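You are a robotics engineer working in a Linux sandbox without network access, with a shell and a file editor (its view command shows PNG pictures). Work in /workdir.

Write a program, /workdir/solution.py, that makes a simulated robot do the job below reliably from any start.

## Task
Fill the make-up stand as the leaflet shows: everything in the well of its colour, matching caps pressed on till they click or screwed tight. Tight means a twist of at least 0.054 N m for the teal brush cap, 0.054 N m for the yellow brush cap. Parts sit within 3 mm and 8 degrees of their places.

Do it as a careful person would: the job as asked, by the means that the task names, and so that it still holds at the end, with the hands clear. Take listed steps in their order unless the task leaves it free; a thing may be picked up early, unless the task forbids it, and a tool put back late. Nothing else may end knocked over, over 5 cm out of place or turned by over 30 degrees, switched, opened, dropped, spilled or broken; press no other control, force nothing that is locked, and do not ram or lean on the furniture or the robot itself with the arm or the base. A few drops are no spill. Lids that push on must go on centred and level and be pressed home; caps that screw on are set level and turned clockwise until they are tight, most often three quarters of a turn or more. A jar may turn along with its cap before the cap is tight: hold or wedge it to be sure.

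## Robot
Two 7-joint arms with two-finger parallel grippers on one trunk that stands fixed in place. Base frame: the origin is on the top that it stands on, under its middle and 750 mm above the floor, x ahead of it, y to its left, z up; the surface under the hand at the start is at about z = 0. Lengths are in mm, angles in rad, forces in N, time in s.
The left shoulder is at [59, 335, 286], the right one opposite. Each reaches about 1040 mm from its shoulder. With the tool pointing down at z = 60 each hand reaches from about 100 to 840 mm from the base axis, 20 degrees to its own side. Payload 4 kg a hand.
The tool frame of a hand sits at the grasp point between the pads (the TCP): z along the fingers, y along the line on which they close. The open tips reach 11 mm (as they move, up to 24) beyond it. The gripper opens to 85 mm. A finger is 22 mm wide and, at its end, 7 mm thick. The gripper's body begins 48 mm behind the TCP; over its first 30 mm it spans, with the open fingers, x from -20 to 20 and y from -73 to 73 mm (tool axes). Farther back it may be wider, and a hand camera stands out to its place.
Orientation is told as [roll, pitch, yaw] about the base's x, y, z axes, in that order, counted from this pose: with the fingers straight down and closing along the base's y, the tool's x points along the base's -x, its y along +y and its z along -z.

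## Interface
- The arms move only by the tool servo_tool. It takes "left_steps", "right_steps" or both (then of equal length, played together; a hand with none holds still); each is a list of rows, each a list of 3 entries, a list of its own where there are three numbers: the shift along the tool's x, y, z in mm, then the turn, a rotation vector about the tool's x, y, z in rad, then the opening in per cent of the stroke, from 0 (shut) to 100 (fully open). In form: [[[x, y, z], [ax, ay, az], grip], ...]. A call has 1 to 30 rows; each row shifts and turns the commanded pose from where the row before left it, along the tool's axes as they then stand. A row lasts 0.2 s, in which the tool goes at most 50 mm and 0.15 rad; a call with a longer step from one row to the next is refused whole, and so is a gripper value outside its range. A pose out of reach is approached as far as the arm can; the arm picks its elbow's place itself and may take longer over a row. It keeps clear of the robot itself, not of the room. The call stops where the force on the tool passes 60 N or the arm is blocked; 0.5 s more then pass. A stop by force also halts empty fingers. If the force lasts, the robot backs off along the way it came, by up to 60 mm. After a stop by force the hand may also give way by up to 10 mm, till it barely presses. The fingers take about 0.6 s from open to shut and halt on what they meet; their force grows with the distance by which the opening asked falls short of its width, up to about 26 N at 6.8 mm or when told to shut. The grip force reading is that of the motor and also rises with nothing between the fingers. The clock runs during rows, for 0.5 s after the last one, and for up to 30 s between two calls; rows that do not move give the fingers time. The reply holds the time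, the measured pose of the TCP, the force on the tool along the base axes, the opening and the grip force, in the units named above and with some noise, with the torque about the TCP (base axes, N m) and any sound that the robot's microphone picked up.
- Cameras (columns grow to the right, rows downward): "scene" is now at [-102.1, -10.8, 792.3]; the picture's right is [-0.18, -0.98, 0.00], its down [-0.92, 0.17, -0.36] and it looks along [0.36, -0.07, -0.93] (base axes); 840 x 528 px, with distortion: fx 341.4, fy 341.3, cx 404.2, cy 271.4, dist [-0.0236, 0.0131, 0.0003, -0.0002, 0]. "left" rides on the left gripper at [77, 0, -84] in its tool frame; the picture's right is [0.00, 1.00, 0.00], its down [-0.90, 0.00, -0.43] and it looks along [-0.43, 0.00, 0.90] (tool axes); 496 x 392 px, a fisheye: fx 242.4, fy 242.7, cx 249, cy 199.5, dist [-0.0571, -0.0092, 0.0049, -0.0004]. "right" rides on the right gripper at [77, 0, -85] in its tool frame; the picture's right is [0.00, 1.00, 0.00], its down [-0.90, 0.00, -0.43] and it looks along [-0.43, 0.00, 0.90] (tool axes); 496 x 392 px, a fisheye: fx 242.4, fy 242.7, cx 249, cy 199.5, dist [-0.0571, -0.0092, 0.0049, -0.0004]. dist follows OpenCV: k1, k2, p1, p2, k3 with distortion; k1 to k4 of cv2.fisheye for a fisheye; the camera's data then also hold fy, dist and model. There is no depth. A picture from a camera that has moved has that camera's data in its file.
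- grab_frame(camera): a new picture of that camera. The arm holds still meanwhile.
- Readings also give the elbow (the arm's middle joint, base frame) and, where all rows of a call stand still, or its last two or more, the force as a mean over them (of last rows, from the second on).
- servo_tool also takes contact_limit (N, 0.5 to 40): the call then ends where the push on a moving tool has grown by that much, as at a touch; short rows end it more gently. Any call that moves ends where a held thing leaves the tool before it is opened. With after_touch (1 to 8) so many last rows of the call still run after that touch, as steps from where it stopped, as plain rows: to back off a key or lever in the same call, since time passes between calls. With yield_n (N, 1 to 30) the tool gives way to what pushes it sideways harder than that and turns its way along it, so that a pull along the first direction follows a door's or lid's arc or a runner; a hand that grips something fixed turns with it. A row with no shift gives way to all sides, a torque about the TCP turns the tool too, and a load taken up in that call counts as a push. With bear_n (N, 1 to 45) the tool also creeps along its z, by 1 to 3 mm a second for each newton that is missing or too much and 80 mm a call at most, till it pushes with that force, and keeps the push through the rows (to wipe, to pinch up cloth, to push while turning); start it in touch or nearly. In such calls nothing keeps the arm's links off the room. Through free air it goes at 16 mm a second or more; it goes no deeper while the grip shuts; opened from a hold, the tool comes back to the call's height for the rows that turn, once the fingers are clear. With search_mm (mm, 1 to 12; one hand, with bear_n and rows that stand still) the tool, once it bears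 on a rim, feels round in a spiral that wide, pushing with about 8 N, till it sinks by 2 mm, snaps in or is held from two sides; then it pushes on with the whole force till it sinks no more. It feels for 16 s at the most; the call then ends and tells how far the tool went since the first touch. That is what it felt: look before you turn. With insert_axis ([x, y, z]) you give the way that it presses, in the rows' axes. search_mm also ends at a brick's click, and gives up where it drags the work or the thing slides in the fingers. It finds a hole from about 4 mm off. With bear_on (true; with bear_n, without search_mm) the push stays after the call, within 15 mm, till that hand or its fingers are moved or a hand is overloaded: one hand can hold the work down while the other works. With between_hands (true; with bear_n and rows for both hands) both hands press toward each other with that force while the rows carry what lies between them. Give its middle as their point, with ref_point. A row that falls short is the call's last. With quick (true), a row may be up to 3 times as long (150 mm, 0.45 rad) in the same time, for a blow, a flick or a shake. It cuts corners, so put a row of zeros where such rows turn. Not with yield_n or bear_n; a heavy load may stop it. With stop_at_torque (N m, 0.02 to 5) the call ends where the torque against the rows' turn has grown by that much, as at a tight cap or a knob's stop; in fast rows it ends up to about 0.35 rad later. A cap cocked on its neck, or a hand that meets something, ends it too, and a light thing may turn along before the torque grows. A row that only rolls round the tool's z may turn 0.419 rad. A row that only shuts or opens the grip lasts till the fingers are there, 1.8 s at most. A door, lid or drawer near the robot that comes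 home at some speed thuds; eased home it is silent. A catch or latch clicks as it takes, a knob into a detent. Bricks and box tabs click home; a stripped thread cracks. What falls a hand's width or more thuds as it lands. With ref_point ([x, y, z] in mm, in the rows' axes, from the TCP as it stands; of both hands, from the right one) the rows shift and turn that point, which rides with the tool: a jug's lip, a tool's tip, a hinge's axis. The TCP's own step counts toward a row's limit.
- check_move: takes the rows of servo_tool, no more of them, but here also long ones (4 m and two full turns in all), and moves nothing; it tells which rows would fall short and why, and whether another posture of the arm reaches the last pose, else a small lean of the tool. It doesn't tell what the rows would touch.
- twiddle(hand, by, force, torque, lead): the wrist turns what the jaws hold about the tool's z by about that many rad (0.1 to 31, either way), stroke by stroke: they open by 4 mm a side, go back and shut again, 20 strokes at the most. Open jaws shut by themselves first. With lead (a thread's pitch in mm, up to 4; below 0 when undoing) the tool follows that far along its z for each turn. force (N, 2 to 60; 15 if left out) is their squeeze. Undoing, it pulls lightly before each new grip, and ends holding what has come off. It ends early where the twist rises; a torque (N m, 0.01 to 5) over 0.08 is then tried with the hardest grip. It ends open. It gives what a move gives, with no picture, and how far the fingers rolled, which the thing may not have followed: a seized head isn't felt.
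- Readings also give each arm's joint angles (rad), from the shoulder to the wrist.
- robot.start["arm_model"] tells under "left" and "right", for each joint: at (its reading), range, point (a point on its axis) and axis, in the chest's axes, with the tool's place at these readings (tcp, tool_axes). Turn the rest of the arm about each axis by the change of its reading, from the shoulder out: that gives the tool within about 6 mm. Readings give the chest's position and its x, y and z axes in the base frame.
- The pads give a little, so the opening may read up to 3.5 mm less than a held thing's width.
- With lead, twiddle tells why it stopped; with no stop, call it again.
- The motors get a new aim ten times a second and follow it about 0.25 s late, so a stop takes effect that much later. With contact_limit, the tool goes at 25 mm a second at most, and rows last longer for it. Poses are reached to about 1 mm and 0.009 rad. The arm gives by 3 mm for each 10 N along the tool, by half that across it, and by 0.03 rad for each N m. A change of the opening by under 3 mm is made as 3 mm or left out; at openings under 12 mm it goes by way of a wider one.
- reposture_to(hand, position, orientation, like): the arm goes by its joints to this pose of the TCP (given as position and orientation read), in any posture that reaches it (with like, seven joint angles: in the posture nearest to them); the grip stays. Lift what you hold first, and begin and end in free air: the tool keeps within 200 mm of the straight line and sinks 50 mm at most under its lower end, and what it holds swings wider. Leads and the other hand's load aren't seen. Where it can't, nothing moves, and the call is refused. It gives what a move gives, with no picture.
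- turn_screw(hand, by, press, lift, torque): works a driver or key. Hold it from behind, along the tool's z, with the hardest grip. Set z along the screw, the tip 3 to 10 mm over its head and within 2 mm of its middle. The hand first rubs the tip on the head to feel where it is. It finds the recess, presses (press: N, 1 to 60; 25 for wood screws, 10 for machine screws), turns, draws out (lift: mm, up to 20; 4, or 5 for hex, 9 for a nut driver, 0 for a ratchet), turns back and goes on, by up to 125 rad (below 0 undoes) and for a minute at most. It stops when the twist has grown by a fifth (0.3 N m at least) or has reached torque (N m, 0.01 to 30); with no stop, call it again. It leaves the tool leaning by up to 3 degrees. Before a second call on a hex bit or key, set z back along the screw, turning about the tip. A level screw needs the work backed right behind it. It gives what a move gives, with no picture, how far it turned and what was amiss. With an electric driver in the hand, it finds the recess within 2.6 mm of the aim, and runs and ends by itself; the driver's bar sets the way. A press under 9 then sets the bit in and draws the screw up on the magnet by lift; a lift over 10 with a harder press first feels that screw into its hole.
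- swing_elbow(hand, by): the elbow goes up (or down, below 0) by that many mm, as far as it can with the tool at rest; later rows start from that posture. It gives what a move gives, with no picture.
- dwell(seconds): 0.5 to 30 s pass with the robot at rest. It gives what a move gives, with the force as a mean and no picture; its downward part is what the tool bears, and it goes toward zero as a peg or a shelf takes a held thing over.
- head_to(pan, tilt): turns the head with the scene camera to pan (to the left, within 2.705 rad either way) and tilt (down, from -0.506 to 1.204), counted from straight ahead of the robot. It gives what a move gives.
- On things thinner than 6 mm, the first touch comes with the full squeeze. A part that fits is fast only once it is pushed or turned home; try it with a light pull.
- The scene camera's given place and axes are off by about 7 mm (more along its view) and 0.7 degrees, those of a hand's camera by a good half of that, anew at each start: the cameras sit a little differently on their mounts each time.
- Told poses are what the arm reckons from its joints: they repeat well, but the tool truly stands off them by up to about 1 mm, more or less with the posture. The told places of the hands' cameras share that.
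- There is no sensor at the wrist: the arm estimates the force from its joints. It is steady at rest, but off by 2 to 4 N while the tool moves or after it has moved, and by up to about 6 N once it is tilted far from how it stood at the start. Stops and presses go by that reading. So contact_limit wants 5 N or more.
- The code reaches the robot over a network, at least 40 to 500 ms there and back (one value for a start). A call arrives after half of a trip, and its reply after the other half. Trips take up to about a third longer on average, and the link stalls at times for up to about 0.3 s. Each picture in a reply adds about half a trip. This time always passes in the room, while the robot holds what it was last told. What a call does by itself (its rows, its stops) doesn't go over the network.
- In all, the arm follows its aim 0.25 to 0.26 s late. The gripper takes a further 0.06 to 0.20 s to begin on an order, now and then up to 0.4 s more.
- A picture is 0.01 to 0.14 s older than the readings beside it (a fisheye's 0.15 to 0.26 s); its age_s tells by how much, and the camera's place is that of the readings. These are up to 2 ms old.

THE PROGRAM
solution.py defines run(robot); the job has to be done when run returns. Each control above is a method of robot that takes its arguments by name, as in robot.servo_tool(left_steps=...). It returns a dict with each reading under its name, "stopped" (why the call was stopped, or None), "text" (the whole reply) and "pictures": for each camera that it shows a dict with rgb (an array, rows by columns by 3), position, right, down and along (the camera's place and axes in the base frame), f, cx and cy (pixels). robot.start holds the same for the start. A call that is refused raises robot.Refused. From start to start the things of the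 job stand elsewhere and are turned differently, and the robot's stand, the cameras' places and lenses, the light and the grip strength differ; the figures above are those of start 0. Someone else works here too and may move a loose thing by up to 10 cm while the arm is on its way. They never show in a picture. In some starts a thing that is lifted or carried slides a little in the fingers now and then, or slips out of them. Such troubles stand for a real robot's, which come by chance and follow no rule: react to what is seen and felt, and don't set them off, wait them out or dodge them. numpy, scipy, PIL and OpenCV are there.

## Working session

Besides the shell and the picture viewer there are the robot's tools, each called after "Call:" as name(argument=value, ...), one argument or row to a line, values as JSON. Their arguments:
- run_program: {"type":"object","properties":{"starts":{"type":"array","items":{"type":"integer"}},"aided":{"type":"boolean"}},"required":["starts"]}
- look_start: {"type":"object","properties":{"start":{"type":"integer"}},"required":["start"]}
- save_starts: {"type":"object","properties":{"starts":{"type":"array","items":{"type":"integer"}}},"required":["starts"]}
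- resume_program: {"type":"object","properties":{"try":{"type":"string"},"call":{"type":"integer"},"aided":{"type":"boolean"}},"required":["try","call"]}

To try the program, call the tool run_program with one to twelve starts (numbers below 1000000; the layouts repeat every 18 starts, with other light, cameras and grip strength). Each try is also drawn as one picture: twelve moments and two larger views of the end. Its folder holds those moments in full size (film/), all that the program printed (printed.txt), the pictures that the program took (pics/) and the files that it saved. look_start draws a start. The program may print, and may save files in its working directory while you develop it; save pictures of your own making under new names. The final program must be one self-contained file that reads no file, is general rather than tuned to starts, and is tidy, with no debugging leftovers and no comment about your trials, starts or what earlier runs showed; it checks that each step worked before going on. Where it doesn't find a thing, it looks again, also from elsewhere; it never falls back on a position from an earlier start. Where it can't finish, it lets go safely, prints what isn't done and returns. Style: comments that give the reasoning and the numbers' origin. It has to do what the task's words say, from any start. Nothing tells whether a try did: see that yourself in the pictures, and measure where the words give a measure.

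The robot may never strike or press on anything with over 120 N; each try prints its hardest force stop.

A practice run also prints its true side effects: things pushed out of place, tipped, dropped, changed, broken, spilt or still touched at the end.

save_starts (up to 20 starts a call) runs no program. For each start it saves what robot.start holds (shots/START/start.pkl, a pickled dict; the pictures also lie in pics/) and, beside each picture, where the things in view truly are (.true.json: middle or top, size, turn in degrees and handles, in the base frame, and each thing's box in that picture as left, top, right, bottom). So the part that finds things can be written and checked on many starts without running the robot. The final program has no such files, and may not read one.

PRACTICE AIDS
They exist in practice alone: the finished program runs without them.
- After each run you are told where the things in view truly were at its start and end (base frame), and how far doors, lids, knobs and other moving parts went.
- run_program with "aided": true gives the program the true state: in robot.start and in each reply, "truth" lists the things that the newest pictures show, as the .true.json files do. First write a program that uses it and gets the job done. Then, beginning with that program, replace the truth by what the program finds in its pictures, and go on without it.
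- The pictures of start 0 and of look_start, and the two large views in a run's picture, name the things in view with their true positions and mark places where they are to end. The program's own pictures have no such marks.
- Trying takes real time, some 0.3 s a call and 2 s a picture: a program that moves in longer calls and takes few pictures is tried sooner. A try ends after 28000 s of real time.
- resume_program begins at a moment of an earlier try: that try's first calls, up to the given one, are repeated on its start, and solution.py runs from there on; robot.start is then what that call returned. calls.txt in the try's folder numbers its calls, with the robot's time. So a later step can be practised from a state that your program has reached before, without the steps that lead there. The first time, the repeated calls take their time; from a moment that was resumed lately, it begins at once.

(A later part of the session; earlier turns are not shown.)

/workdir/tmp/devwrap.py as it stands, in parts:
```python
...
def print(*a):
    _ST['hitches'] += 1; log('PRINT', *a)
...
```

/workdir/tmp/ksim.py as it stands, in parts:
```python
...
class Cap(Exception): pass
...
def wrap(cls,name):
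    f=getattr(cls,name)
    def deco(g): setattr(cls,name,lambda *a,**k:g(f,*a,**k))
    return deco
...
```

```bash
cd /workdir && cat tmp/ksim.py; cat tmp/ed.py tmp/s.sh tmp/rp.py; cut -c1-260 tmp/k3.txt | head -70
```

```text
"""kinematic stand-in: ksim.py [-v] [drop=0.1] [seed=1] [jit=1] layouts"""
import os,sys,time,pickle,builtins,traceback
os.environ['OMP_NUM_THREADS']='1';sys.path.insert(0,'/workdir/src')
import i_job,h_look,g_plan,f_arm,cam
from i_job import *
import multiprocessing as mp
cv2.setNumThreads(1);np.set_printoptions(precision=1,suppress=True,linewidth=200)
OPT=dict(drop=0,seed=0,jit=0,move=0,miss=1,cpu=400);OPT.update({k:float(v) for k,v in (a.split('=') for a in sys.argv[1:] if '=' in a)})
VERB='-v' in sys.argv
class Cap(Exception): pass
class Fake:
    class Refused(Exception): pass
    def __init__(s,i):
        s.start={k:v for k,v in cam.start(i%18).items() if k!='pictures'};s.t=0;s.n=Counter();s.rng=np.random.default_rng(int(i+100*OPT['seed']));s.out=[];s.i=i
        chest=pose(np.array(s.start["chest axes"]).T,s.start["chest position"]);s.c0=time.process_time()
        s.chain={h:Chain(s.start['arm_model'][h],chest) for h in HANDS};s.q={h:np.array(s.start[h+'_joint angles']) for h in HANDS}
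        s.w={h:85. for h in HANDS};s.holding=None;s.touch=None;s.target=None
        s.F=pickle.load(open(f'/workdir/tmp/found{i%18}.pkl','rb'));s.R=pickle.load(open(f'/workdir/tmp/room{i%18}.pkl','rb'))
        if i>=18: s.generate()
        s.true={n:nudged(f,OPT['jit']*s.rng.normal(size=6)*(1,1,0,0,0,.02),f[:3,3]) for n,f in s.F['parts'].items()}
    def generate(s):
        g=np.random.default_rng(s.i);sc=Scene();B=s.F['boards'];mid=(B['left'][:3,3]+B['right'][:3,3])/2
        j=g.integers(18);F=pickle.load(open(f'/workdir/tmp/found{j}.pkl','rb'));L=pickle.load(open(f'/workdir/tmp/room{j}.pkl','rb'))[0]
        s.R=(shifted(L,(mid-(F['boards']['left'][:3,3]+F['boards']['right'][:3,3])/2)*(1,1,0)),*s.R[1:])
        sc.boards={h:Thing(h,[box_piece('wood',BOARD_HALF,BOARD_TOP)],flat_pose(*b[:2,3],0,yaw_of(b))) for h,b in B.items()}
        sc.furnish(*s.R[:2]);sc.cloth=s.R[2];sc.move_stand(s.F['stand'])
        for p in sc.parts:
            b=sc.boards['right' if p.kind in HOSTS else 'left'].frame
            while p.frame is None:
                xy=g.uniform(-1,1,2)*(np.array(BOARD_HALF)+(25 if p.kind=='brush cap' else 16));out=abs(xy)-BOARD_HALF;yaw=g.uniform(0,6.28)
                if p.kind=='blusher brush': f=inverse(b)@s.F['parts'][p.name]
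                elif p.kind=='brush cap': f=p.lying(*xy,8*(out.max()<0),yaw)
                elif out.max()<0: f=p.standing(*xy,8,yaw)
                else:
                    k=out.argmax();d=np.eye(2)[k]*np.sign(xy[k]);xy[k]=d[k]*(BOARD_HALF[k]+g.uniform(1,9)+p.core[2])
                    f=p.lying(*xy,0,np.arctan2(d[1],d[0])+g.normal()*(.2 if p.square else .03))
                f=b@f;bl=balls_of(p,f)
                if p.kind=='blusher brush' or sc.clutter(p).gaps(bl[:,:3],bl[:,3],20).min()>(8 if f[2,2]>.9 else -1) and sc.room.gaps(bl[:,:3],bl[:,3],9).min()>-8 and sc.ground().gaps(bl[:,:3],bl[:,3]*.7,9).min()>-1.5 and sc.over_cloth(p.middle(f)*(1,1,0))>-1: p.frame=f
        s.F['parts']={p.name:p.frame for p in sc.parts}
    def log(s,*a): s.out.append(f'{s.t:6.0f} '+' '.join(map(str,a)));VERB and builtins.print(s.out[-1],flush=True)
    def tool(s,h): return s.chain[h].forward(s.q[h])[0][0]
    def reply(s,text='',stopped=None):
        if time.process_time()-s.c0>OPT['cpu']: raise Cap()
        r=dict(text=text,stopped=stopped)
        for h in HANDS:
            T=s.tool(h);r.update({h+'_position':T[:3,3],h+'_orientation':Rotation.from_matrix(T[:3,:3]@TOOL_DOWN).as_euler('xyz'),h+'_joint angles':s.q[h].copy(),h+'_gripper_width':s.w[h]})
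        return r
    def servo_tool(s,left_steps=None,right_steps=None,contact_limit=None):
        h='left' if left_steps else 'right';T=s.tool(h);c=s.chain[h];s.t+=.8;s.n['calls']+=1
        for d,a,g in left_steps or right_steps:
            T=T@pose(turn(a),d);s.t+=max(.2,norm(d)/25 if contact_limit else 0)
            if contact_limit and s.touch is not None and T[2,3]<s.touch:
                T[2,3]=s.touch;s.q[h]=c.follow(s.q[h],T)[0];return s.reply(TOUCHED+' snap','touch')
            q=c.follow(s.q[h],T)[0]
            if c.slack(q)<0 or apart(c.forward(q)[0][0],T)[0]>3: s.log('LIMIT',h,q);return s.reply('out of reach')
            s.q[h]=q
        s.w[h]=max(g*.85,2*s.target[1].radius if s.target and s.target[0]==h else 0)
        return s.reply()
    def reposture_to(s,hand,position,orientation,like):
        c=s.chain[hand];T=pose(Rotation.from_euler('xyz',orientation).as_matrix()@TOOL_DOWN,position)
        null=np.linalg.svd(c.jacobian(like)[1][0])[2][-1];q=c.follow(like+null/abs(null).max()*np.clip(s.rng.laplace(0,.06),-.19,.19)*OPT['miss'],T)[0]
        if c.slack(q)<.05: q=np.array(like)
        s.t+=2.4+abs(q-s.q[hand]).max()/.4;s.q[hand]=q;s.n['swings']+=1;VERB and s.log('   swing',hand,T[:3,3],q)
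        return s.reply()
    def twiddle(s,hand,by,**k):
        s.n['tw']+=1;s.t+=55 if s.n['tw']%2 else 5
        return s.reply(f"fingers rolled: {13 if s.n['tw']%2 else .1} rose to the torque")
W=None
def wrap(cls,name):
    f=getattr(cls,name)
    def deco(g): setattr(cls,name,lambda *a,**k:g(f,*a,**k))
    return deco
def hitch(*a):
    W.log('PRINT',*a);W.n['hitch']+=1
    if W.n['hitch']>30: raise Cap()
i_job.print=hitch
@wrap(Eyes,'get_bearings')
def _(f,e):
    e.scene.boards={h:Thing(h,[box_piece('wood',BOARD_HALF,BOARD_TOP)],flat_pose(*b[:2,3],0,yaw_of(b))) for h,b in W.F['boards'].items()}
    e.leaflet,e.castor=W.R[:2];e.scene.furnish(*W.R[:2])
h_look.solve_mount=lambda v,s:(np.eye(4),0);h_look.find_board=lambda v,h:None;h_look.find_trolley=lambda v,b:None;h_look.find_cloth=lambda v,b:W.R[2]
@wrap(Eyes,'look')
def _(f,e,arm):
    W.n['pics']+=1
    if arm.held is not None and arm.width<3: raise Hitch('slipped')
@wrap(Eyes,'find_stand')
def _(f,e,v): e.scene.move_stand(W.F['stand']);return True
@wrap(Eyes,'search')
def _(f,e,looks):
    for p in e.scene.missing():
        if any(norm((W.true[p.name][:3,3]-c)[:2])<270 for _,c in looks): p.frame=W.true[p.name];p.pointing=1.
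for n in ('check_round','check_stand','refit','check_ends'): setattr(Eyes,n,lambda *a:None)
Eyes.gone=lambda *a:set()
@wrap(Arm,'feel')
def _(f,a,*goals,**k):
    who=[fr.name for fr in traceback.extract_stack()][-3]
    W.touch={'insert':goals[-1][2,3]+OVERRUN,'lay_down':goals[-1][2,3]+10}.get(who)
    if who in('insert','lay_down') and who=='lay_down': W.true[a.scene.carried.name]=shifted(goals[-1],10*EZ)@a.held
    try: return f(a,*goals,**k)
    finally: W.touch=None
def scatter(sc,p,c,spread,upright=False):
    while True:
        x,y=c[:2]+W.rng.normal(size=2)*spread;fl=sc.floor_at(np.array([x,y,0.]));yaw=W.rng.uniform(0,6.28)
        fr=p.standing(x,y,fl,yaw) if upright else p.lying(x,y,fl,yaw);b=balls_of(p,fr)
        if fl<20 and (sc.floor_at(b[:,:3]+[[[14,14,0]],[[-14,-14,0]],[[14,-14,0]],[[-14,14,0]]])==fl).all() and sc.clutter(p).gaps(b[:,:3],b[:,3],9).min()>0 and sc.room.gaps(b[:,:3],b[:,3],9).min()>-5 and sc.over_cloth(np.array([x,y,0.]))>-1: return fr
@wrap(Job,'approach')
def _(f,j,p,hold):
    if p not in j.scene.placed and W.rng.random()<OPT['move']:
        hold.arm.travel(hold.empty[::-1]+hold.loaded[1:])
        W.true[p.name]=scatter(j.scene,p,p.middle(),45,p.frame[2,2]>.9);W.log('MOVED',p.name,p.middle(W.true[p.name]),W.true[p.name][:3,2]);j.scene.lose(p);raise Moved('moved')
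    f(j,p,hold);W.target=(hold.arm.hand,p)
@wrap(Job,'take')
def _(f,j,p,hold):
    f(j,p,hold);a=hold.arm;a.hold(p,nudged(a.held,OPT['jit']*W.rng.normal(size=6)*(.6,0,.6,0,.012,0),p.middle(a.held)))
    if W.rng.random()<OPT['drop']:
        d=-a.tool[2,:3]*(1,0,1)*W.rng.uniform(2,11);a.hold(p,shifted(a.held,d));VERB and W.log('SLIDE',d)
@wrap(Arm,'grip')
def _(f,a,o):
    if o>0: W.target=None
    f(a,o)
@wrap(Job,'carry')
def _(f,j,arm,p,*a):
    if W.rng.random()<OPT['drop']:
        W.true[p.name]=scatter(j.scene,p,arm.tool[:3,3],60);W.target=None;W.w[arm.hand]=0;W.log('DROP',p.name,p.middle(W.true[p.name]),W.true[p.name][:3,2]);raise Hitch('left the tool')
    return f(j,arm,p,*a)
def ab(p): return p.colour[:2]+'-'+''.join(w[0] for w in p.kind.split())
@wrap(Planner,'next_move')
def _(f,pl,parts):
    t0=time.process_time();r=f(pl,parts);dt=time.process_time()-t0;W.n['plan']+=dt;W.n['moves']+=1
    if not r:
        sc=pl.scene;pickle.dump((sc,parts,{h:W.q[h] for h in HANDS}),open(f'/workdir/tmp/stuck_{W.i}_{int(OPT["seed"])}.pkl','wb'));W.log('STUCK',[(p.name,p.middle(),p.frame[:3,2]) for p in parts]);raise Cap()
    if r and VERB: W.log('PLAN',f'{dt:.1f}s',r[0].name,r[0].middle(),r[0].frame[:3,2],r[1].hold.arm.hand,r[1].hold.grip.slant,round(r[1].hold.grip.cost,1),*(() if r[1].spot is None else ('->',r[1].spot[:3,3],r[1].spot[:3,2])))
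    return r
@wrap(Arm,'route')
def _(f,a,path,*x,**k):
    t0=time.process_time();r=f(a,path,*x,**k);dt=time.process_time()-t0;W.n['route']+=dt
    if VERB and (dt>1.5 or not r): W.log('   route',a.hand,f'{dt:.1f}s',path[0][:3,3],r and (len(r.line),len(r.stops)),'from',a.joints)
    return r
def one(i):
    global W
    W=Fake(i);j=Job(W);W.job=j
    try: j.run()
    except Hitch as h: W.log('STOPPED',h)
    except Cap: W.log('CAPPED')
    except Exception: W.log(traceback.format_exc())
    left=[ab(p) for p in j.scene.parts if p not in j.scene.done];seen=set()
    lines=[l[:150] if 'Traceback' not in l else l for l in W.out if not any(x in l for x in ('left the tool','out of the hand',': moved')) and (left or 'PRINT' in l or 'LIMIT' in l) and not (l[7:] in seen or seen.add(l[7:]))]
    return '\n'.join([f"== {i} {'FAIL '+str(left) if left else 'ok'} t={W.t:.0f} cpu={time.process_time()-W.c0:.0f} "+' '.join(f'{k}={v:.0f}' for k,v in W.n.items() if k!='tw')]+([] if VERB else lines[:10]))
if __name__=='__main__':
    L=[int(a) for a in sys.argv[1:] if a.isdigit()] or range(18)
    if len(L)==1: builtins.print(one(L[0]))
    else:
        with mp.Pool(2) as P:
            for r in P.imap(one,L): builtins.print(r,flush=True)
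def sub(path, old, new, count=1):
    path = '/workdir/' + path; s = open(path).read()
    assert s.count(old) >= 1, (path, old[:60])
    open(path, 'w').write(s.replace(old, new, count))
def cut(path, start, end, new):
    path = '/workdir/' + path; s = open(path).read()
    a = s.index(start); b = s.index(end, a) if end else len(s)
    open(path, 'w').write(s[:a] + new + s[b:]); return s[a:b]
#!/bin/bash
# s.sh RUN : summary of hitches
for d in /workdir/runs/$1_start*; do echo "== ${d##*/}"; grep -h "PRINT\|CRASH\|CAPPED\|REFUSED\|PECK\|SLID\|leant\|out of reach\|CPU\|Error\|thud\|crack" $d/log.txt | cut -c1-${2:-150}; done
"""replay helper: R('014_start10'); r.view(k), r.scene(k), r.show([k..])"""
import sys, os, pickle, glob
os.environ['OMP_NUM_THREADS']='1'
sys.path.insert(0,'/workdir/src')
from i_job import *
from PIL import Image
np.set_printoptions(precision=2, suppress=True, linewidth=200)
def grid(ims,n):
    h=max(i.shape[0] for i in ims);w=max(i.shape[1] for i in ims)
    ims=[np.pad(i,((0,h-i.shape[0]),(0,w-i.shape[1]),(0,0))) for i in ims]
    ims=ims+[ims[0]*0]*(-len(ims)%n)
    return np.vstack([np.hstack(ims[i:i+n]) for i in range(0,len(ims),n)])
class FakeArm:
    def __init__(s,e,h): s.hand=h; s.tool=e['tool'][h]; s.width=e['width'][h]; s.mount=e['mount'][h]; s.aim=s.tool
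class R:
    def __init__(s,name):
        s.dir='/workdir/runs/'+name; s.P=pickle.load(open(s.dir+'/pics.pkl','rb')); s.name=name
        s.files=sorted((f for f in glob.glob(s.dir+'/pics/*.png') if not os.path.basename(f).startswith('000_')),key=lambda f:int(os.path.basename(f).split('_')[0]))
    def at(s,t): return int(np.argmin([abs(p['t']-t) for p in s.P]))
    def truth(s,k):
        T={}
        for p in s.P[:k+1]: T.update({t['name']:t for t in p['truth'] or []})
        return T
    def arm(s,k): return FakeArm(s.P[k],s.P[k]['cam'])
    def view(s,k):
        e=s.P[k];p=dict(e['p']);p['rgb']=np.array(Image.open(s.files[k]).convert('RGB'))
        v=View(p,e['mount'].get(e['cam'],np.eye(4)),0.5)
        v.usable=v.open_to(None,[make_hand(e['tool'][h],e['width'][h]) for h in HANDS]); return v
    def scene(s,k):
        e=s.P[k];sc=Scene();sc.stand.frame=e['stand']
        sc.boards={h:Thing(h+' board',[box_piece('wood',BOARD_HALF,BOARD_TOP)],f) for h,f in e['boards'].items()}
        for p in sc.parts:
            p.frame,p.sunk=e['parts'][p.name]
            if p.name in e['placed']: sc.place(p,p.frame)
        sc.by={p.name:p for p in sc.parts}
        return sc
    def draw(s,k,zoom=1,over=True):
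        v=s.view(k);sc=s.scene(k);e=s.P[k]
        im=cv2.resize(np.clip(v.rgb*190,0,255).astype(np.uint8)[:,:,::-1],None,fx=zoom,fy=zoom,interpolation=cv2.INTER_CUBIC)
        things=[(p,p.frame) for p in sc.others()]+[(b,b.frame) for b in (sc.stand,*sc.boards.values()) if b.frame is not None]
        if e['held'] is not None: things.append((sc.by[e['part']],e['tool'][e['cam']]@e['held']))
        for p,f in things if over else ():
            for _,rim,_ in v.rims(p,f):
                q=np.rint(((v.project(rim)+.5)*zoom-.5)*16).astype(np.int32)
                cv2.polylines(im,[q],True,(0,255,0),1,cv2.LINE_AA,4)
        cv2.putText(im,f"{k} t={e['t']:.0f}",(4,14),0,.5,(255,255,255),1)
        return im
    def show(s,ks,n=3,zoom=1,over=True): cv2.imwrite('/workdir/tmp/o.png',grid([s.draw(k,zoom,over) for k in ks],min(n,len(ks))))
def crop(v,p,frame,size=100,px=200,paint=True):
    c=v.project(p.middle(frame));k=px/(size*v.scale(p.middle(frame)))
    M=np.array([[k,0,px/2-k*c[0]],[0,k,px/2-k*c[1]]])
    im=cv2.warpAffine(np.clip(v.rgb*190,0,255).astype(np.uint8)[:,:,::-1].copy(),M,(px,px),flags=cv2.INTER_CUBIC)
    pm=cv2.warpAffine((np.dstack([v.paints['black'],v.paints[p.colour],v.paints['gold' if p.kind in('lipstick','blusher brush') else 'hole']])*255*(.3+.7*v.usable[...,None])).astype(np.uint8),M,(px,px))
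    for _,rim,_ in v.rims(p,frame):
        q=np.rint((v.project(rim)*k+M[:,2])*16).astype(np.int32)
        cv2.polylines(pm if paint else im,[q],True,(255,255,255),1,cv2.LINE_AA,4)
    return np.vstack([im,pm]) if paint else im
if __name__=='__main__':
    r=R(sys.argv[1]);a=[x for x in sys.argv[2:] if x[0]!='-'];z=2 if '-z' in sys.argv else 1
    r.show([r.at(float(x[1:])) if x[0]=='t' else int(x) for x in a],3 if z==1 else 2,z,'-n' not in sys.argv)
== 11 ok t=968 cpu=53 route=5 calls=217 pics=99 plan=37 moves=17 swings=27
== 17 ok t=1045 cpu=102 route=5 calls=252 swings=24 pics=111 plan=84 moves=21 hitch=1
   180 PRINT teal brush cap: the hand can't put the teal brush cap there as it holds it
== 18 ok t=969 cpu=46 route=4 calls=229 pics=102 plan=34 moves=18 swings=16
== 19 ok t=901 cpu=50 route=5 calls=216 pics=99 plan=33 moves=17 swings=17
== 20 ok t=876 cpu=28 route=3 calls=222 pics=102 plan=18 moves=18 swings=11 hitch=1
   775 PRINT orange lipstick cap: the hand can't put the orange lipstick cap there as it holds it
== 21 ok t=987 cpu=58 route=4 calls=224 pics=102 swings=23 plan=42 moves=18
== 22 ok t=977 cpu=147 route=95 calls=243 pics=108 plan=37 moves=19 swings=14 hitch=8
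    85 PRINT teal nail polish: the hand can't put the teal nail polish there as it holds it
== 23 ok t=933 cpu=76 route=5 calls=214 swings=21 pics=98 plan=61 moves=18 hitch=2
   177 LIMIT right [ 2.8 -1.1  1.7  2.3  1.4  0.2  3.1]
   177 PRINT brush cap: the right arm stopped: it fell short
   612 LIMIT left [-0.7  0.  -1.6  2.2 -1.   0.4  1.5]
   612 PRINT lipstick: the left arm stopped: it fell short
== 24 ok t=862 cpu=87 route=55 calls=217 pics=99 plan=22 moves=17 swings=4 hitch=9
    86 PRINT teal nail polish: the hand can't put the teal nail polish there as it holds it
   262 PRINT brush cap: the right arm has no free way to [ 271. -184.  173.]
== 25 ok t=902 cpu=49 route=3 swings=13 calls=221 pics=102 plan=37 moves=18
== 26 ok t=904 cpu=34 route=3 calls=213 pics=99 swings=19 plan=22 moves=17
== 27 FAIL ['or-l', 'pi-lc', 're-lc', 'pu-lc', 'or-lc', 'bl-bb'] t=711 cpu=217 route=15 calls=161 pics=68 plan=193 moves=25 hitch=13 swings=17
   297 PRINT yellow brush cap: the hand can't put the yellow brush cap there as it holds it
   705 PRINT lipstick: the left arm has no free way to [192. 425. 169.]
   705 PRINT lipstick: the left arm has no free way to [191. 419. 171.]
   705 PRINT lipstick: the left arm has no free way to [191. 406. 173.]
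   705 PRINT lipstick: the left arm has no free way to [190. 389. 171.]
   705 PRINT lipstick: the left arm has no free way to [191. 395. 169.]
   711 CAPPED
== 28 ok t=956 cpu=38 route=4 calls=218 pics=102 plan=27 moves=18 swings=28
== 29 ok t=1048 cpu=68 route=4 calls=263 pics=111 plan=53 moves=21 swings=11 hitch=2
   208 PRINT teal brush cap: the hand can't put the teal brush cap there as it holds it
   873 PRINT purple lipstick cap: the hand can't put the purple lipstick cap there as it holds it
== 30 ok t=959 cpu=38 route=8 calls=210 pics=96 plan=21 moves=16 swings=35
== 31 ok t=939 cpu=45 route=4 calls=212 pics=99 plan=32 moves=17 swings=28
== 32 FAIL ['pi-l', 're-l', 'pi-lc', 're-lc', 'pu-lc', 'or-lc', 'bl-bb'] t=662 cpu=224 route=6 calls=145 pics=63 plan=188 moves=16 swings=18 hitch=5
   486 PRINT lipstick: the left arm can't make way
   645 PRINT red lipstick: the hand can't put the red lipstick there as it holds it
   662 CAPPED
== 33 ok t=874 cpu=33 route=4 calls=219 pics=102 swings=12 plan=20 moves=18
== 34 ok t=904 cpu=46 route=5 swings=12 calls=221 pics=102 plan=30 moves=18
== 35 ok t=916 cpu=41 route=7 calls=205 swings=30 pics=96 plan=21 moves=16
== 36 ok t=873 cpu=50 route=5 calls=205 pics=96 plan=30 moves=16 swings=19
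== 37 ok t=885 cpu=65 route=5 calls=210 pics=99 plan=48 moves=17 swings=16
== 38 ok t=897 cpu=73 route=4 calls=230 pics=105 plan=56 moves=19 swings=9
== 39 ok t=923 cpu=54 route=16 calls=218 pics=99 swings=16 plan=24 moves=17 hitch=1
   454 PRINT orange lipstick: the hand can't put the orange lipstick there as it holds it
== 40 ok t=916 cpu=80 route=6 calls=221 pics=102 plan=60 moves=18 swings=22
== 41 ok t=1066 cpu=136 route=8 calls=244 swings=28 pics=108 plan=106 moves=20 hitch=2
   646 PRINT pink lipstick: the hand can't put the pink lipstick there as it holds it
== 42 ok t=895 cpu=45 route=6 calls=215 pics=99 plan=30 moves=18 hitch=1 swings=10
    56 PRINT nail polish: the left arm has no free way to [204. 416. 171.]
== 43 ok t=985 cpu=43 route=5 swings=42 calls=210 pics=99 plan=30 moves=17
== 44 ok t=776 cpu=18 route=2 calls=189 pics=93 swings=11 plan=10 moves=15
== 45 ok t=938 cpu=109 route=10 calls=218 pics=102 plan=91 moves=23 swings=25 hitch=5
   572 PRINT lipstick: the left arm has no free way to [217. 353. 171.]
   572 PRINT lipstick: the left arm has no free way to [217. 367. 176.]
   572 PRINT lipstick: the left arm has no free way to [315. 165. 176.]
== 46 FAIL ['or-lc', 'bl-bb'] t=798 cpu=35 route=3 calls=176 pics=82 plan=26 moves=15 swings=21
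   798 STUCK [('orange lipstick cap', array([ 446.8, -292. ,   10. ]), array([ 1., -0.,  0.]))]
   798 CAPPED
== 47 ok t=1073 cpu=129 route=54 calls=254 pics=111 plan=62 moves=20 swings=26 hitch=8
   615 PRINT orange lipstick: the hand can't put the orange lipstick there as it holds it
== 48 ok t=879 cpu=29 route=3 calls=209 pics=99 plan=19 moves=17 swings=14
== 49 ok t=886 cpu=32 route=3 calls=207 pics=96 plan=21 moves=17 swings=20 hitch=1
   351 PRINT brush cap: the right arm can't make way
== 50 ok t=947 cpu=71 route=3 calls=236 pics=105 plan=58 moves=19 swings=17 hitch=1
   856 PRINT orange lipstick cap: the hand can't put the orange lipstick cap there as it holds it
== 51 ok t=969 cpu=36 route=4 calls=225 pics=102 swings=24 plan=25 moves=18
== 52 ok t=1115 cpu=57 route=6 swings=32 calls=255 pics=111 plan=38 moves=23 hitch=4
   100 PRINT nail polish: the left arm can't make way
```

```bash
cd /workdir/tmp && sed -n 70,200p k3.txt | cut -c1-150; cat w8.py w9.py draw.py; head -c 1500 ../runs/021_start2/calls.txt; ls ../runs/021_start2
```

```text
   100 PRINT nail polish: the left arm can't make way
   470 PRINT yellow brush cap: the hand can't put the yellow brush cap there as it holds it
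   976 PRINT red lipstick cap: the hand can't put the red lipstick cap there as it holds it
== 53 ok t=994 cpu=54 route=4 calls=215 swings=36 pics=99 plan=35 moves=17
== 54 ok t=909 cpu=34 route=3 calls=218 pics=102 plan=24 moves=18 swings=22
== 55 ok t=894 cpu=53 route=5 calls=206 pics=96 plan=35 moves=16 swings=19
== 56 FAIL ['te-np', 'te-bc', 'ye-bc', 'pi-l', 're-l', 'pu-l', 'or-l', 'pi-lc', 're-lc', 'pu-lc', 'or-lc', 'bl-bb'] t=91 cpu=279 route=4 calls=27 pics
    56 PRINT nail polish: the left arm can't make way
    91 CAPPED
== 57 ok t=938 cpu=80 route=6 calls=218 pics=99 swings=18 plan=60 moves=17
== 58 ok t=921 cpu=108 route=4 calls=227 pics=105 plan=89 moves=19 swings=13
== 59 ok t=1000 cpu=71 route=4 calls=243 swings=14 pics=108 plan=58 moves=20
== 60 ok t=999 cpu=33 route=3 calls=257 pics=111 plan=21 moves=21 swings=10
== 61 FAIL ['te-bc', 'pi-l', 're-l', 'pu-l', 'or-l', 'pi-lc', 're-lc', 'pu-lc', 'or-lc', 'bl-bb'] t=336 cpu=44 route=2 swings=12 calls=66 pics=34 plan
   336 STUCK [('teal brush cap', array([ 368.2, -211.5,   18.3]), array([-0.8, -0.6, -0. ]))]
   336 CAPPED
== 62 ok t=838 cpu=20 route=3 calls=201 pics=96 swings=20 plan=9 moves=16
== 63 ok t=960 cpu=65 route=3 calls=235 pics=108 plan=54 moves=20 swings=21
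== 64 ok t=970 cpu=23 route=3 calls=227 pics=102 plan=12 moves=18 swings=13
== 65 ok t=962 cpu=49 route=3 calls=221 pics=102 plan=37 moves=18 swings=24
== 66 ok t=919 cpu=59 route=8 calls=218 pics=99 plan=39 moves=19 swings=18 hitch=2
   522 PRINT lipstick: the left arm can't make way
   696 PRINT lipstick cap: the left arm can't make way
== 67 ok t=819 cpu=61 route=3 calls=220 pics=102 plan=49 moves=18 swings=3 hitch=1
   629 PRINT purple lipstick cap: the hand can't put the purple lipstick cap there as it holds it
== 68 ok t=810 cpu=56 route=4 calls=208 pics=99 plan=43 moves=17 swings=9
== 69 ok t=852 cpu=56 route=5 calls=201 pics=96 swings=18 plan=40 moves=16
== 70 ok t=951 cpu=87 route=7 swings=23 calls=222 pics=102 plan=57 moves=18
== 71 FAIL ['ye-bc', 'pi-l', 're-l', 'pu-l', 'or-l', 'pi-lc', 're-lc', 'pu-lc', 'or-lc', 'bl-bb'] t=400 cpu=90 route=3 calls=88 swings=10 pics=40 plan
   400 STUCK [('yellow brush cap', array([ 295.9, -240.7,   10.3]), array([-1. , -0.2, -0. ]))]
   400 CAPPED
from ksim import *
import ksim
@wrap(Arm,'route')
def _(f,a,path,avoid=None,*x,**k):
    r=f(a,path,avoid,*x,**k)
    if not r:
        c,t=a.stances(path);print('NOROUTE',a.hand,path[0][:3,3],'z',path[0][:3,2],'w',a.width,a.opening,'stances',len(c),'start strain',a.strain(a.joints[None]),'tried',len(x[1]))
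        for q in [a.joints]+[t[k,0] for k in np.argsort(c)[:3]]:
            P,R=a.body(q);g=a.scene.room_gaps(P[:,3:],R[3:],30)[0];print('   ',q,'gap',g.min().round(1),'ball',g.argmin()+3,'low',(P[...,2]-R).min().round())
        ksim.W.n['nr']+=1
        if ksim.W.n['nr']>=2: raise Cap()
    return r
for i in sys.argv[1:]:
    if i.isdigit(): print(one(int(i)))
from ksim import *
import ksim
@wrap(Arm,'route')
def _(f,a,path,avoid=None,end_off=None,tried=()):
    r=f(a,path,avoid,end_off,tried)
    if ksim.W.t>80:
        c,t=a.stances(path);print('ROUTE',a.hand,path[0][:3,3],'z',path[0][:3,2],'stances',len(c),r and (len(r.line),[s for s in r.stops]), 'other',a.other.tool[:3,3])
    return r
@wrap(Arm,'make_way')
def _(f,a,P,R):
    try: f(a,P,R)
    except NoWay:
        pickle.dump((P,R,a.joints,a.other.joints),open('mw.pkl','wb'))
        print('swept y>200: z max',(P[...,2]+R)[P[...,1]>200].max(),'x',P[...,0][P[...,1]>200].min(),P[...,0][P[...,1]>200].max())
        for row in P[::3]: print(row[7],row[-1],row[13])
        raise Cap()
print(one(5))
import sys;sys.path.insert(0,'/workdir/src')
from i_job import *
import pickle
def top(sc,c,size=330,px=420):
    g=np.stack(np.meshgrid(c[0]+np.linspace(size/2,-size/2,px),c[1]+np.linspace(size/2,-size/2,px),0.,indexing='ij'),-1)[:,:,0]
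    fl=sc.floor_at(g);im=np.full((px,px,3),200,np.uint8);im[fl>1]=(110,150,190);im[fl>20]=240;im[sc.over_cloth(g)<-1]=(120,90,90)
    for z,col in ((150,170),(70,140),(15,60)): im[sc.room.gaps(g+z*EZ,0,5)<0]=col
    for h in HANDS:
        for x,y,r,t in FITTINGS[h]: im[norm((g-apply(sc.boards[h].frame,(x,y,0)))[...,:2])<r]=(60,90,130)
    C=dict(teal=(160,160,0),yellow=(0,220,240),pink=(180,130,255),red=(0,0,220),purple=(160,30,120),orange=(0,120,255),blue=(220,60,0))
    for p in sc.others():
        for paint,pts in p.pieces:
            q=apply(p.frame,pts);uv=np.rint((np.array([c[1],c[0]])+size/2-q[:,[1,0]])*px/size).astype(np.int32)
            cv2.fillConvexPoly(im,cv2.convexHull(uv),C.get(paint.split()[0],(30,30,30) if paint in('black','hole') else (150,200,220)))
    return im
if __name__=='__main__':
    from rp import grid
    ims=[]
    for n in sys.argv[1:]:
        sc,parts,q=pickle.load(open(f'stuck_{n}.pkl','rb'));im=top(sc,parts[0].middle());cv2.putText(im,f'{n} {parts[0].name} {np.rint(parts[0].middle())}',(4,14),0,.45,(0,0,0),1);ims.append(im)
    cv2.imwrite('o.png',grid(ims,min(4,len(ims))))
1 4.7 s servo_tool
2 7.4 s servo_tool
3 7.6 s grab_frame
4 12.1 s servo_tool
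5 12.3 s grab_frame
6 16.8 s servo_tool
7 17.0 s grab_frame
8 21.9 s servo_tool
9 22.1 s grab_frame
10 25.8 s servo_tool
11 26.0 s grab_frame
12 29.7 s servo_tool
13 29.9 s grab_frame
14 33.6 s servo_tool
15 33.8 s grab_frame
16 36.3 s servo_tool
17 39.0 s servo_tool
18 39.3 s grab_frame
19 43.8 s servo_tool
20 44.0 s grab_frame
21 48.5 s servo_tool
22 48.7 s grab_frame
23 52.9 s servo_tool
24 53.2 s grab_frame
25 56.9 s servo_tool
26 57.1 s grab_frame
27 60.9 s servo_tool
28 61.0 s grab_frame
29 64.8 s servo_tool
30 65.0 s grab_frame
31 97.3 s reposture_to
32 98.9 s servo_tool
33 102.6 s servo_tool
34 102.8 s grab_frame
35 108.1 s servo_tool
36 108.3 s grab_frame
37 111.7 s servo_tool
38 113.0 s servo_tool
39 116.0 s servo_tool
40 118.7 s servo_tool
41 118.9 s grab_frame
42 124.8 s servo_tool
43 125.0 s grab_frame
44 127.8 s servo_tool
45 129.2 s servo_tool
46 131.9 s servo_tool
47 132.1 s grab_frame
48 135.8 s servo_tool
49 138.5 s servo_tool
50 138.8 s grab_frame
51 143.7 s servo_tool
52 143.9 s grab_frame
53 147.3 s servo_tool
54 148.8 s servo_tool
55 151.8 s servo_tool
56 153.8 s servo_tool
57 156.7 s servo_tool
58 157.0 s grab_frame
59 162.9 s servo_tool
60 163.2 s grab_frame
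61 166.0 s servo_tool
62 167.3 s servo_tool
63 170.0 s servo_tool
64 170.2 s grab_frame
65 175.2 s servo_tool
66 182.0 s servo_tool
67 183.7 s servo_tool
68 183.9 s grab_frame
69 190.1 s servo_tool
70 190.3 s grab_frame
71calls.txt
film
film.png
log.txt
pics
pics.pkl
printed.txt
solution.py
```

```bash
cd /workdir/tmp && (timeout 200 python3 ksim.py -v jit=1 seed=2 cpu=40 22 > a22.txt &  timeout 200 python3 ksim.py -v jit=1 seed=2 cpu=40 24 > a24.txt; wait); cut -c1-170 a22.txt | head -30; cut -c1-170 a24.txt | head -24
```

```text
    54 PLAN 2.9s teal nail polish [300.6 373.7  14. ] [0.1 1.  0. ] left (140, 0) 0.2 -> [185.5 391.5  14. ] [ 0.5 -0.9  0. ]
    69    swing left [296.4 321.  169.8] [ 1.2  0.5  0.5  2.2  0.5  1.1 -2.6]
    85    route left 0.8s [186.8 389.3 170.8] None from [ 1.2  0.5  0.5  2.3  0.5  1.1 -2.6]
    85    route left 0.8s [186.8 389.3 170.8] None from [ 1.2  0.5  0.5  2.3  0.5  1.1 -2.6]
    85    route left 0.7s [186.8 389.3 170.8] None from [ 1.2  0.5  0.5  2.3  0.5  1.1 -2.6]
    85    route left 0.7s [186.8 389.3 170.8] None from [ 1.2  0.5  0.5  2.3  0.5  1.1 -2.6]
    85    route left 0.7s [195.  406.5 170.8] None from [ 1.2  0.5  0.5  2.3  0.5  1.1 -2.6]
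    85    route left 0.7s [195.  406.5 170.8] None from [ 1.2  0.5  0.5  2.3  0.5  1.1 -2.6]
    85    route left 0.7s [195.  406.5 170.8] None from [ 1.2  0.5  0.5  2.3  0.5  1.1 -2.6]
    85    route left 0.7s [195.  406.5 170.8] None from [ 1.2  0.5  0.5  2.3  0.5  1.1 -2.6]
    85    route left 0.8s [186.8 389.3 170.8] None from [ 1.2  0.5  0.5  2.3  0.5  1.1 -2.6]
    85    route left 0.7s [186.8 389.3 170.8] None from [ 1.2  0.5  0.5  2.3  0.5  1.1 -2.6]
    85    route left 0.7s [186.8 389.3 170.8] None from [ 1.2  0.5  0.5  2.3  0.5  1.1 -2.6]
    85    route left 0.7s [186.8 389.3 170.8] None from [ 1.2  0.5  0.5  2.3  0.5  1.1 -2.6]
    85 PRINT teal nail polish: the hand can't put the teal nail polish there as it holds it
    86    route left 0.7s [186.8 389.3 170.8] None from [ 1.2  0.5  0.5  2.3  0.5  1.1 -2.6]
    86    route left 0.7s [186.8 389.3 170.8] None from [ 1.2  0.5  0.5  2.3  0.5  1.1 -2.6]
    86    route left 0.7s [186.8 389.3 170.8] None from [ 1.2  0.5  0.5  2.3  0.5  1.1 -2.6]
    86    route left 0.7s [186.8 389.3 170.8] None from [ 1.2  0.5  0.5  2.3  0.5  1.1 -2.6]
    86    route left 0.7s [195.  406.5 170.8] None from [ 1.2  0.5  0.5  2.3  0.5  1.1 -2.6]
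    86    route left 0.7s [195.  406.5 170.8] None from [ 1.2  0.5  0.5  2.3  0.5  1.1 -2.6]
    86    route left 0.7s [195.  406.5 170.8] None from [ 1.2  0.5  0.5  2.3  0.5  1.1 -2.6]
    86    route left 0.7s [195.  406.5 170.8] None from [ 1.2  0.5  0.5  2.3  0.5  1.1 -2.6]
    86    route left 0.7s [186.8 389.3 170.8] None from [ 1.2  0.5  0.5  2.3  0.5  1.1 -2.6]
    86    route left 0.8s [186.8 389.3 170.8] None from [ 1.2  0.5  0.5  2.3  0.5  1.1 -2.6]
    86    route left 0.7s [186.8 389.3 170.8] None from [ 1.2  0.5  0.5  2.3  0.5  1.1 -2.6]
    86    route left 0.7s [186.8 389.3 170.8] None from [ 1.2  0.5  0.5  2.3  0.5  1.1 -2.6]
    86 PRINT teal nail polish: the hand can't put the teal nail polish there as it holds it
    87    route left 0.8s [186.8 389.3 170.8] None from [ 1.2  0.5  0.5  2.3  0.5  1.1 -2.6]
    87    route left 0.8s [186.8 389.3 170.8] None from [ 1.2  0.5  0.5  2.3  0.5  1.1 -2.6]
    56 PLAN 3.7s teal nail polish [171.2 310.2  14. ] [-1.   0.2  0. ] left (140, 0) 0.2 -> [185.5 391.5  14. ] [ 0.5 -0.9  0. ]
    71    swing left [223.2 300.4 169.8] [ 0.6  0.6  0.6  2.  -0.2  1.5 -2.8]
    86    route left 0.7s [186.4 389.9 171.9] None from [ 0.6  0.6  0.6  2.1 -0.1  1.4 -2.8]
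    86    route left 0.7s [186.4 389.9 171.9] None from [ 0.6  0.6  0.6  2.1 -0.1  1.4 -2.8]
    86    route left 0.7s [186.4 389.9 171.9] None from [ 0.6  0.6  0.6  2.1 -0.1  1.4 -2.8]
    86    route left 0.7s [186.4 389.9 171.9] None from [ 0.6  0.6  0.6  2.1 -0.1  1.4 -2.8]
    86    route left 0.7s [186.4 389.9 171.9] None from [ 0.6  0.6  0.6  2.1 -0.1  1.4 -2.8]
    86    route left 0.7s [186.4 389.9 171.9] None from [ 0.6  0.6  0.6  2.1 -0.1  1.4 -2.8]
    86    route left 0.7s [186.4 389.9 171.9] None from [ 0.6  0.6  0.6  2.1 -0.1  1.4 -2.8]
    86    route left 0.7s [186.4 389.9 171.9] None from [ 0.6  0.6  0.6  2.1 -0.1  1.4 -2.8]
    86 PRINT teal nail polish: the hand can't put the teal nail polish there as it holds it
    88    route left 0.7s [186.4 389.9 171.9] None from [ 0.6  0.6  0.6  2.1 -0.1  1.4 -2.8]
    88    route left 0.7s [186.4 389.9 171.9] None from [ 0.6  0.6  0.6  2.1 -0.1  1.4 -2.8]
    88    route left 0.7s [186.4 389.9 171.9] None from [ 0.6  0.6  0.6  2.1 -0.1  1.4 -2.8]
    88    route left 0.7s [186.4 389.9 171.9] None from [ 0.6  0.6  0.6  2.1 -0.1  1.4 -2.8]
    88    route left 0.7s [186.4 389.9 171.9] None from [ 0.6  0.6  0.6  2.1 -0.1  1.4 -2.8]
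    88    route left 0.7s [186.4 389.9 171.9] None from [ 0.6  0.6  0.6  2.1 -0.1  1.4 -2.8]
    88    route left 0.7s [186.4 389.9 171.9] None from [ 0.6  0.6  0.6  2.1 -0.1  1.4 -2.8]
    88    route left 0.7s [186.4 389.9 171.9] None from [ 0.6  0.6  0.6  2.1 -0.1  1.4 -2.8]
    88 PRINT teal nail polish: the hand can't put the teal nail polish there as it holds it
    89    route left 0.7s [186.4 389.9 171.9] None from [ 0.6  0.6  0.6  2.1 -0.1  1.4 -2.8]
    89    route left 0.7s [186.4 389.9 171.9] None from [ 0.6  0.6  0.6  2.1 -0.1  1.4 -2.8]
    89    route left 0.7s [186.4 389.9 171.9] None from [ 0.6  0.6  0.6  2.1 -0.1  1.4 -2.8]
    89    route left 0.7s [186.4 389.9 171.9] None from [ 0.6  0.6  0.6  2.1 -0.1  1.4 -2.8]
```

```bash
cd /workdir/tmp && timeout 300 python3 w8.py jit=1 seed=2 22 42 2>&1 | cut -c1-200
```

```text
NOROUTE left [186.8 389.3 170.8] z [ 0.4 -0.7 -0.6] w 28.0 0.0 stances 5 start strain [0.8] tried 0
    [ 1.2  0.5  0.5  2.3  0.5  1.1 -2.6] gap 30.0 ball 3 low 146.0
    [ 1.2 -0.5  2.7  2.4 -0.3  1.1  2.8] gap 19.5 ball 16 low 146.0
    [ 0.9 -0.6  2.4  2.4 -0.2  1.   2.6] gap 19.5 ball 16 low 146.0
    [-1.9  0.5 -0.4  2.4 -0.4  1.1  2.8] gap 19.5 ball 16 low 146.0
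NOROUTE left [186.8 389.3 170.8] z [ 0.4 -0.7 -0.6] w 28.0 0.0 stances 5 start strain [0.8] tried 0
    [ 1.2  0.5  0.5  2.3  0.5  1.1 -2.6] gap 30.0 ball 3 low 146.0
    [ 1.2 -0.5  2.7  2.4 -0.3  1.1  2.8] gap 19.5 ball 16 low 146.0
    [ 0.9 -0.6  2.4  2.4 -0.2  1.   2.6] gap 19.5 ball 16 low 146.0
    [-1.9  0.5 -0.4  2.4 -0.4  1.1  2.8] gap 19.5 ball 16 low 146.0
== 22 FAIL ['te-np', 'ye-np', 'te-bc', 'ye-bc', 'pi-l', 're-l', 'pu-l', 'or-l', 'pi-lc', 're-lc', 'pu-lc', 'or-lc', 'bl-bb'] t=85 cpu=5 route=2 calls=20 pics=16 plan=3 moves=1 swings=1 nr=2
    85 CAPPED
NOROUTE left [203.6 416.4 170.7] z [ 0.  -0.7 -0.7] w 0.0 40.0 stances 12 start strain [0.3] tried 0
    [ 0.9 -0.   0.5  2.2  0.   1.   2.3] gap 30.0 ball 3 low 190.0
    [-1.8  0.7 -1.   2.2  0.1  1.2  2.3] gap 15.7 ball 20 low 145.0
    [-1.9  0.9 -1.2  2.2  0.2  1.2  2.1] gap 15.7 ball 20 low 145.0
    [-1.7  0.6 -0.8  2.2 -0.1  1.2  2.5] gap 15.7 ball 20 low 145.0
== 42 ok t=895 cpu=33 route=3 calls=215 pics=99 plan=24 moves=18 nr=1 hitch=1 swings=10
    56 PRINT nail polish: the left arm has no free way to [204. 416. 171.]
```

```bash
cd /workdir/tmp && cat > w13.py <<'E'
# collect roundabout / make_way instances
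from ksim import *
import ksim,copy
def snap(a):
    return dict(scene=a.scene,hand=a.hand,readings={k:v for k,v in a.readings.items()},opening=(a.opening,a.other.opening),load=(a.load,a.other.load),aim=(a.aim,a.other.aim))
def dump(kind,d):
    W=ksim.W;W.n[kind]+=1
    if W.n[kind]<=4: pickle.dump(d,open(f'inst/{kind}_{W.i}_{W.n[kind]}.pkl','wb'))
@wrap(Arm,'roundabout')
def _(f,a,trails,avoid,seed):
    r=f(a,trails,avoid,seed)
    if not r or ksim.W.n['rok']<1: dump('rok' if r else 'rfail',dict(snap(a),args=(trails,avoid,seed)))
    if ksim.W.n['rfail']>3: raise Cap()
    return r
@wrap(Arm,'make_way')
def _(f,a,P,R):
    try: f(a,P,R)
    except NoWay:
        dump('mw',dict(snap(a),args=(P,R)));raise Cap()
if __name__=='__main__':
    with mp.Pool(2) as P:
        for r in P.imap(one,[int(a) for a in sys.argv[1:] if a.isdigit()]): print(r[:7],r.split('\n')[0].split('t=')[1][:150],flush=True)
E
mkdir -p inst; timeout 570 python3 w13.py jit=1 seed=2 22 24 27 32 42 45 47 49 52 56 66
```

```text
== 22 F 85 cpu=7 route=3 calls=20 pics=16 plan=3 moves=1 swings=1 rfail=4
== 24 F 86 cpu=8 route=3 calls=21 pics=16 plan=4 moves=1 swings=1 rfail=4
== 27 F 705 cpu=76 route=4 calls=161 pics=68 plan=64 moves=16 hitch=4 swings=16 rok=1 rfail=4
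== 32 F 486 cpu=23 route=1 calls=90 pics=44 plan=19 moves=7 swings=18 rok=1 mw=1
== 42 o 895 cpu=35 route=4 calls=215 pics=99 plan=25 moves=18 rfail=1 hitch=1 rok=1 swings=10
== 45 F 572 cpu=63 route=5 calls=111 pics=50 plan=54 moves=12 swings=16 rok=1 rfail=4 hitch=3
== 47 F 615 cpu=44 route=4 calls=138 pics=62 plan=34 moves=11 swings=8 rfail=4
== 49 F 351 cpu=20 route=1 calls=78 pics=37 plan=16 moves=6 swings=5 mw=1
== 52 F 100 cpu=6 route=1 swings=2 calls=27 pics=17 plan=4 moves=2 mw=1
== 56 F 56 cpu=11 route=0 calls=16 pics=14 plan=9 moves=1 mw=1
== 66 F 522 cpu=19 route=3 calls=113 pics=52 plan=11 moves=9 swings=7 rok=1 rfail=4
```

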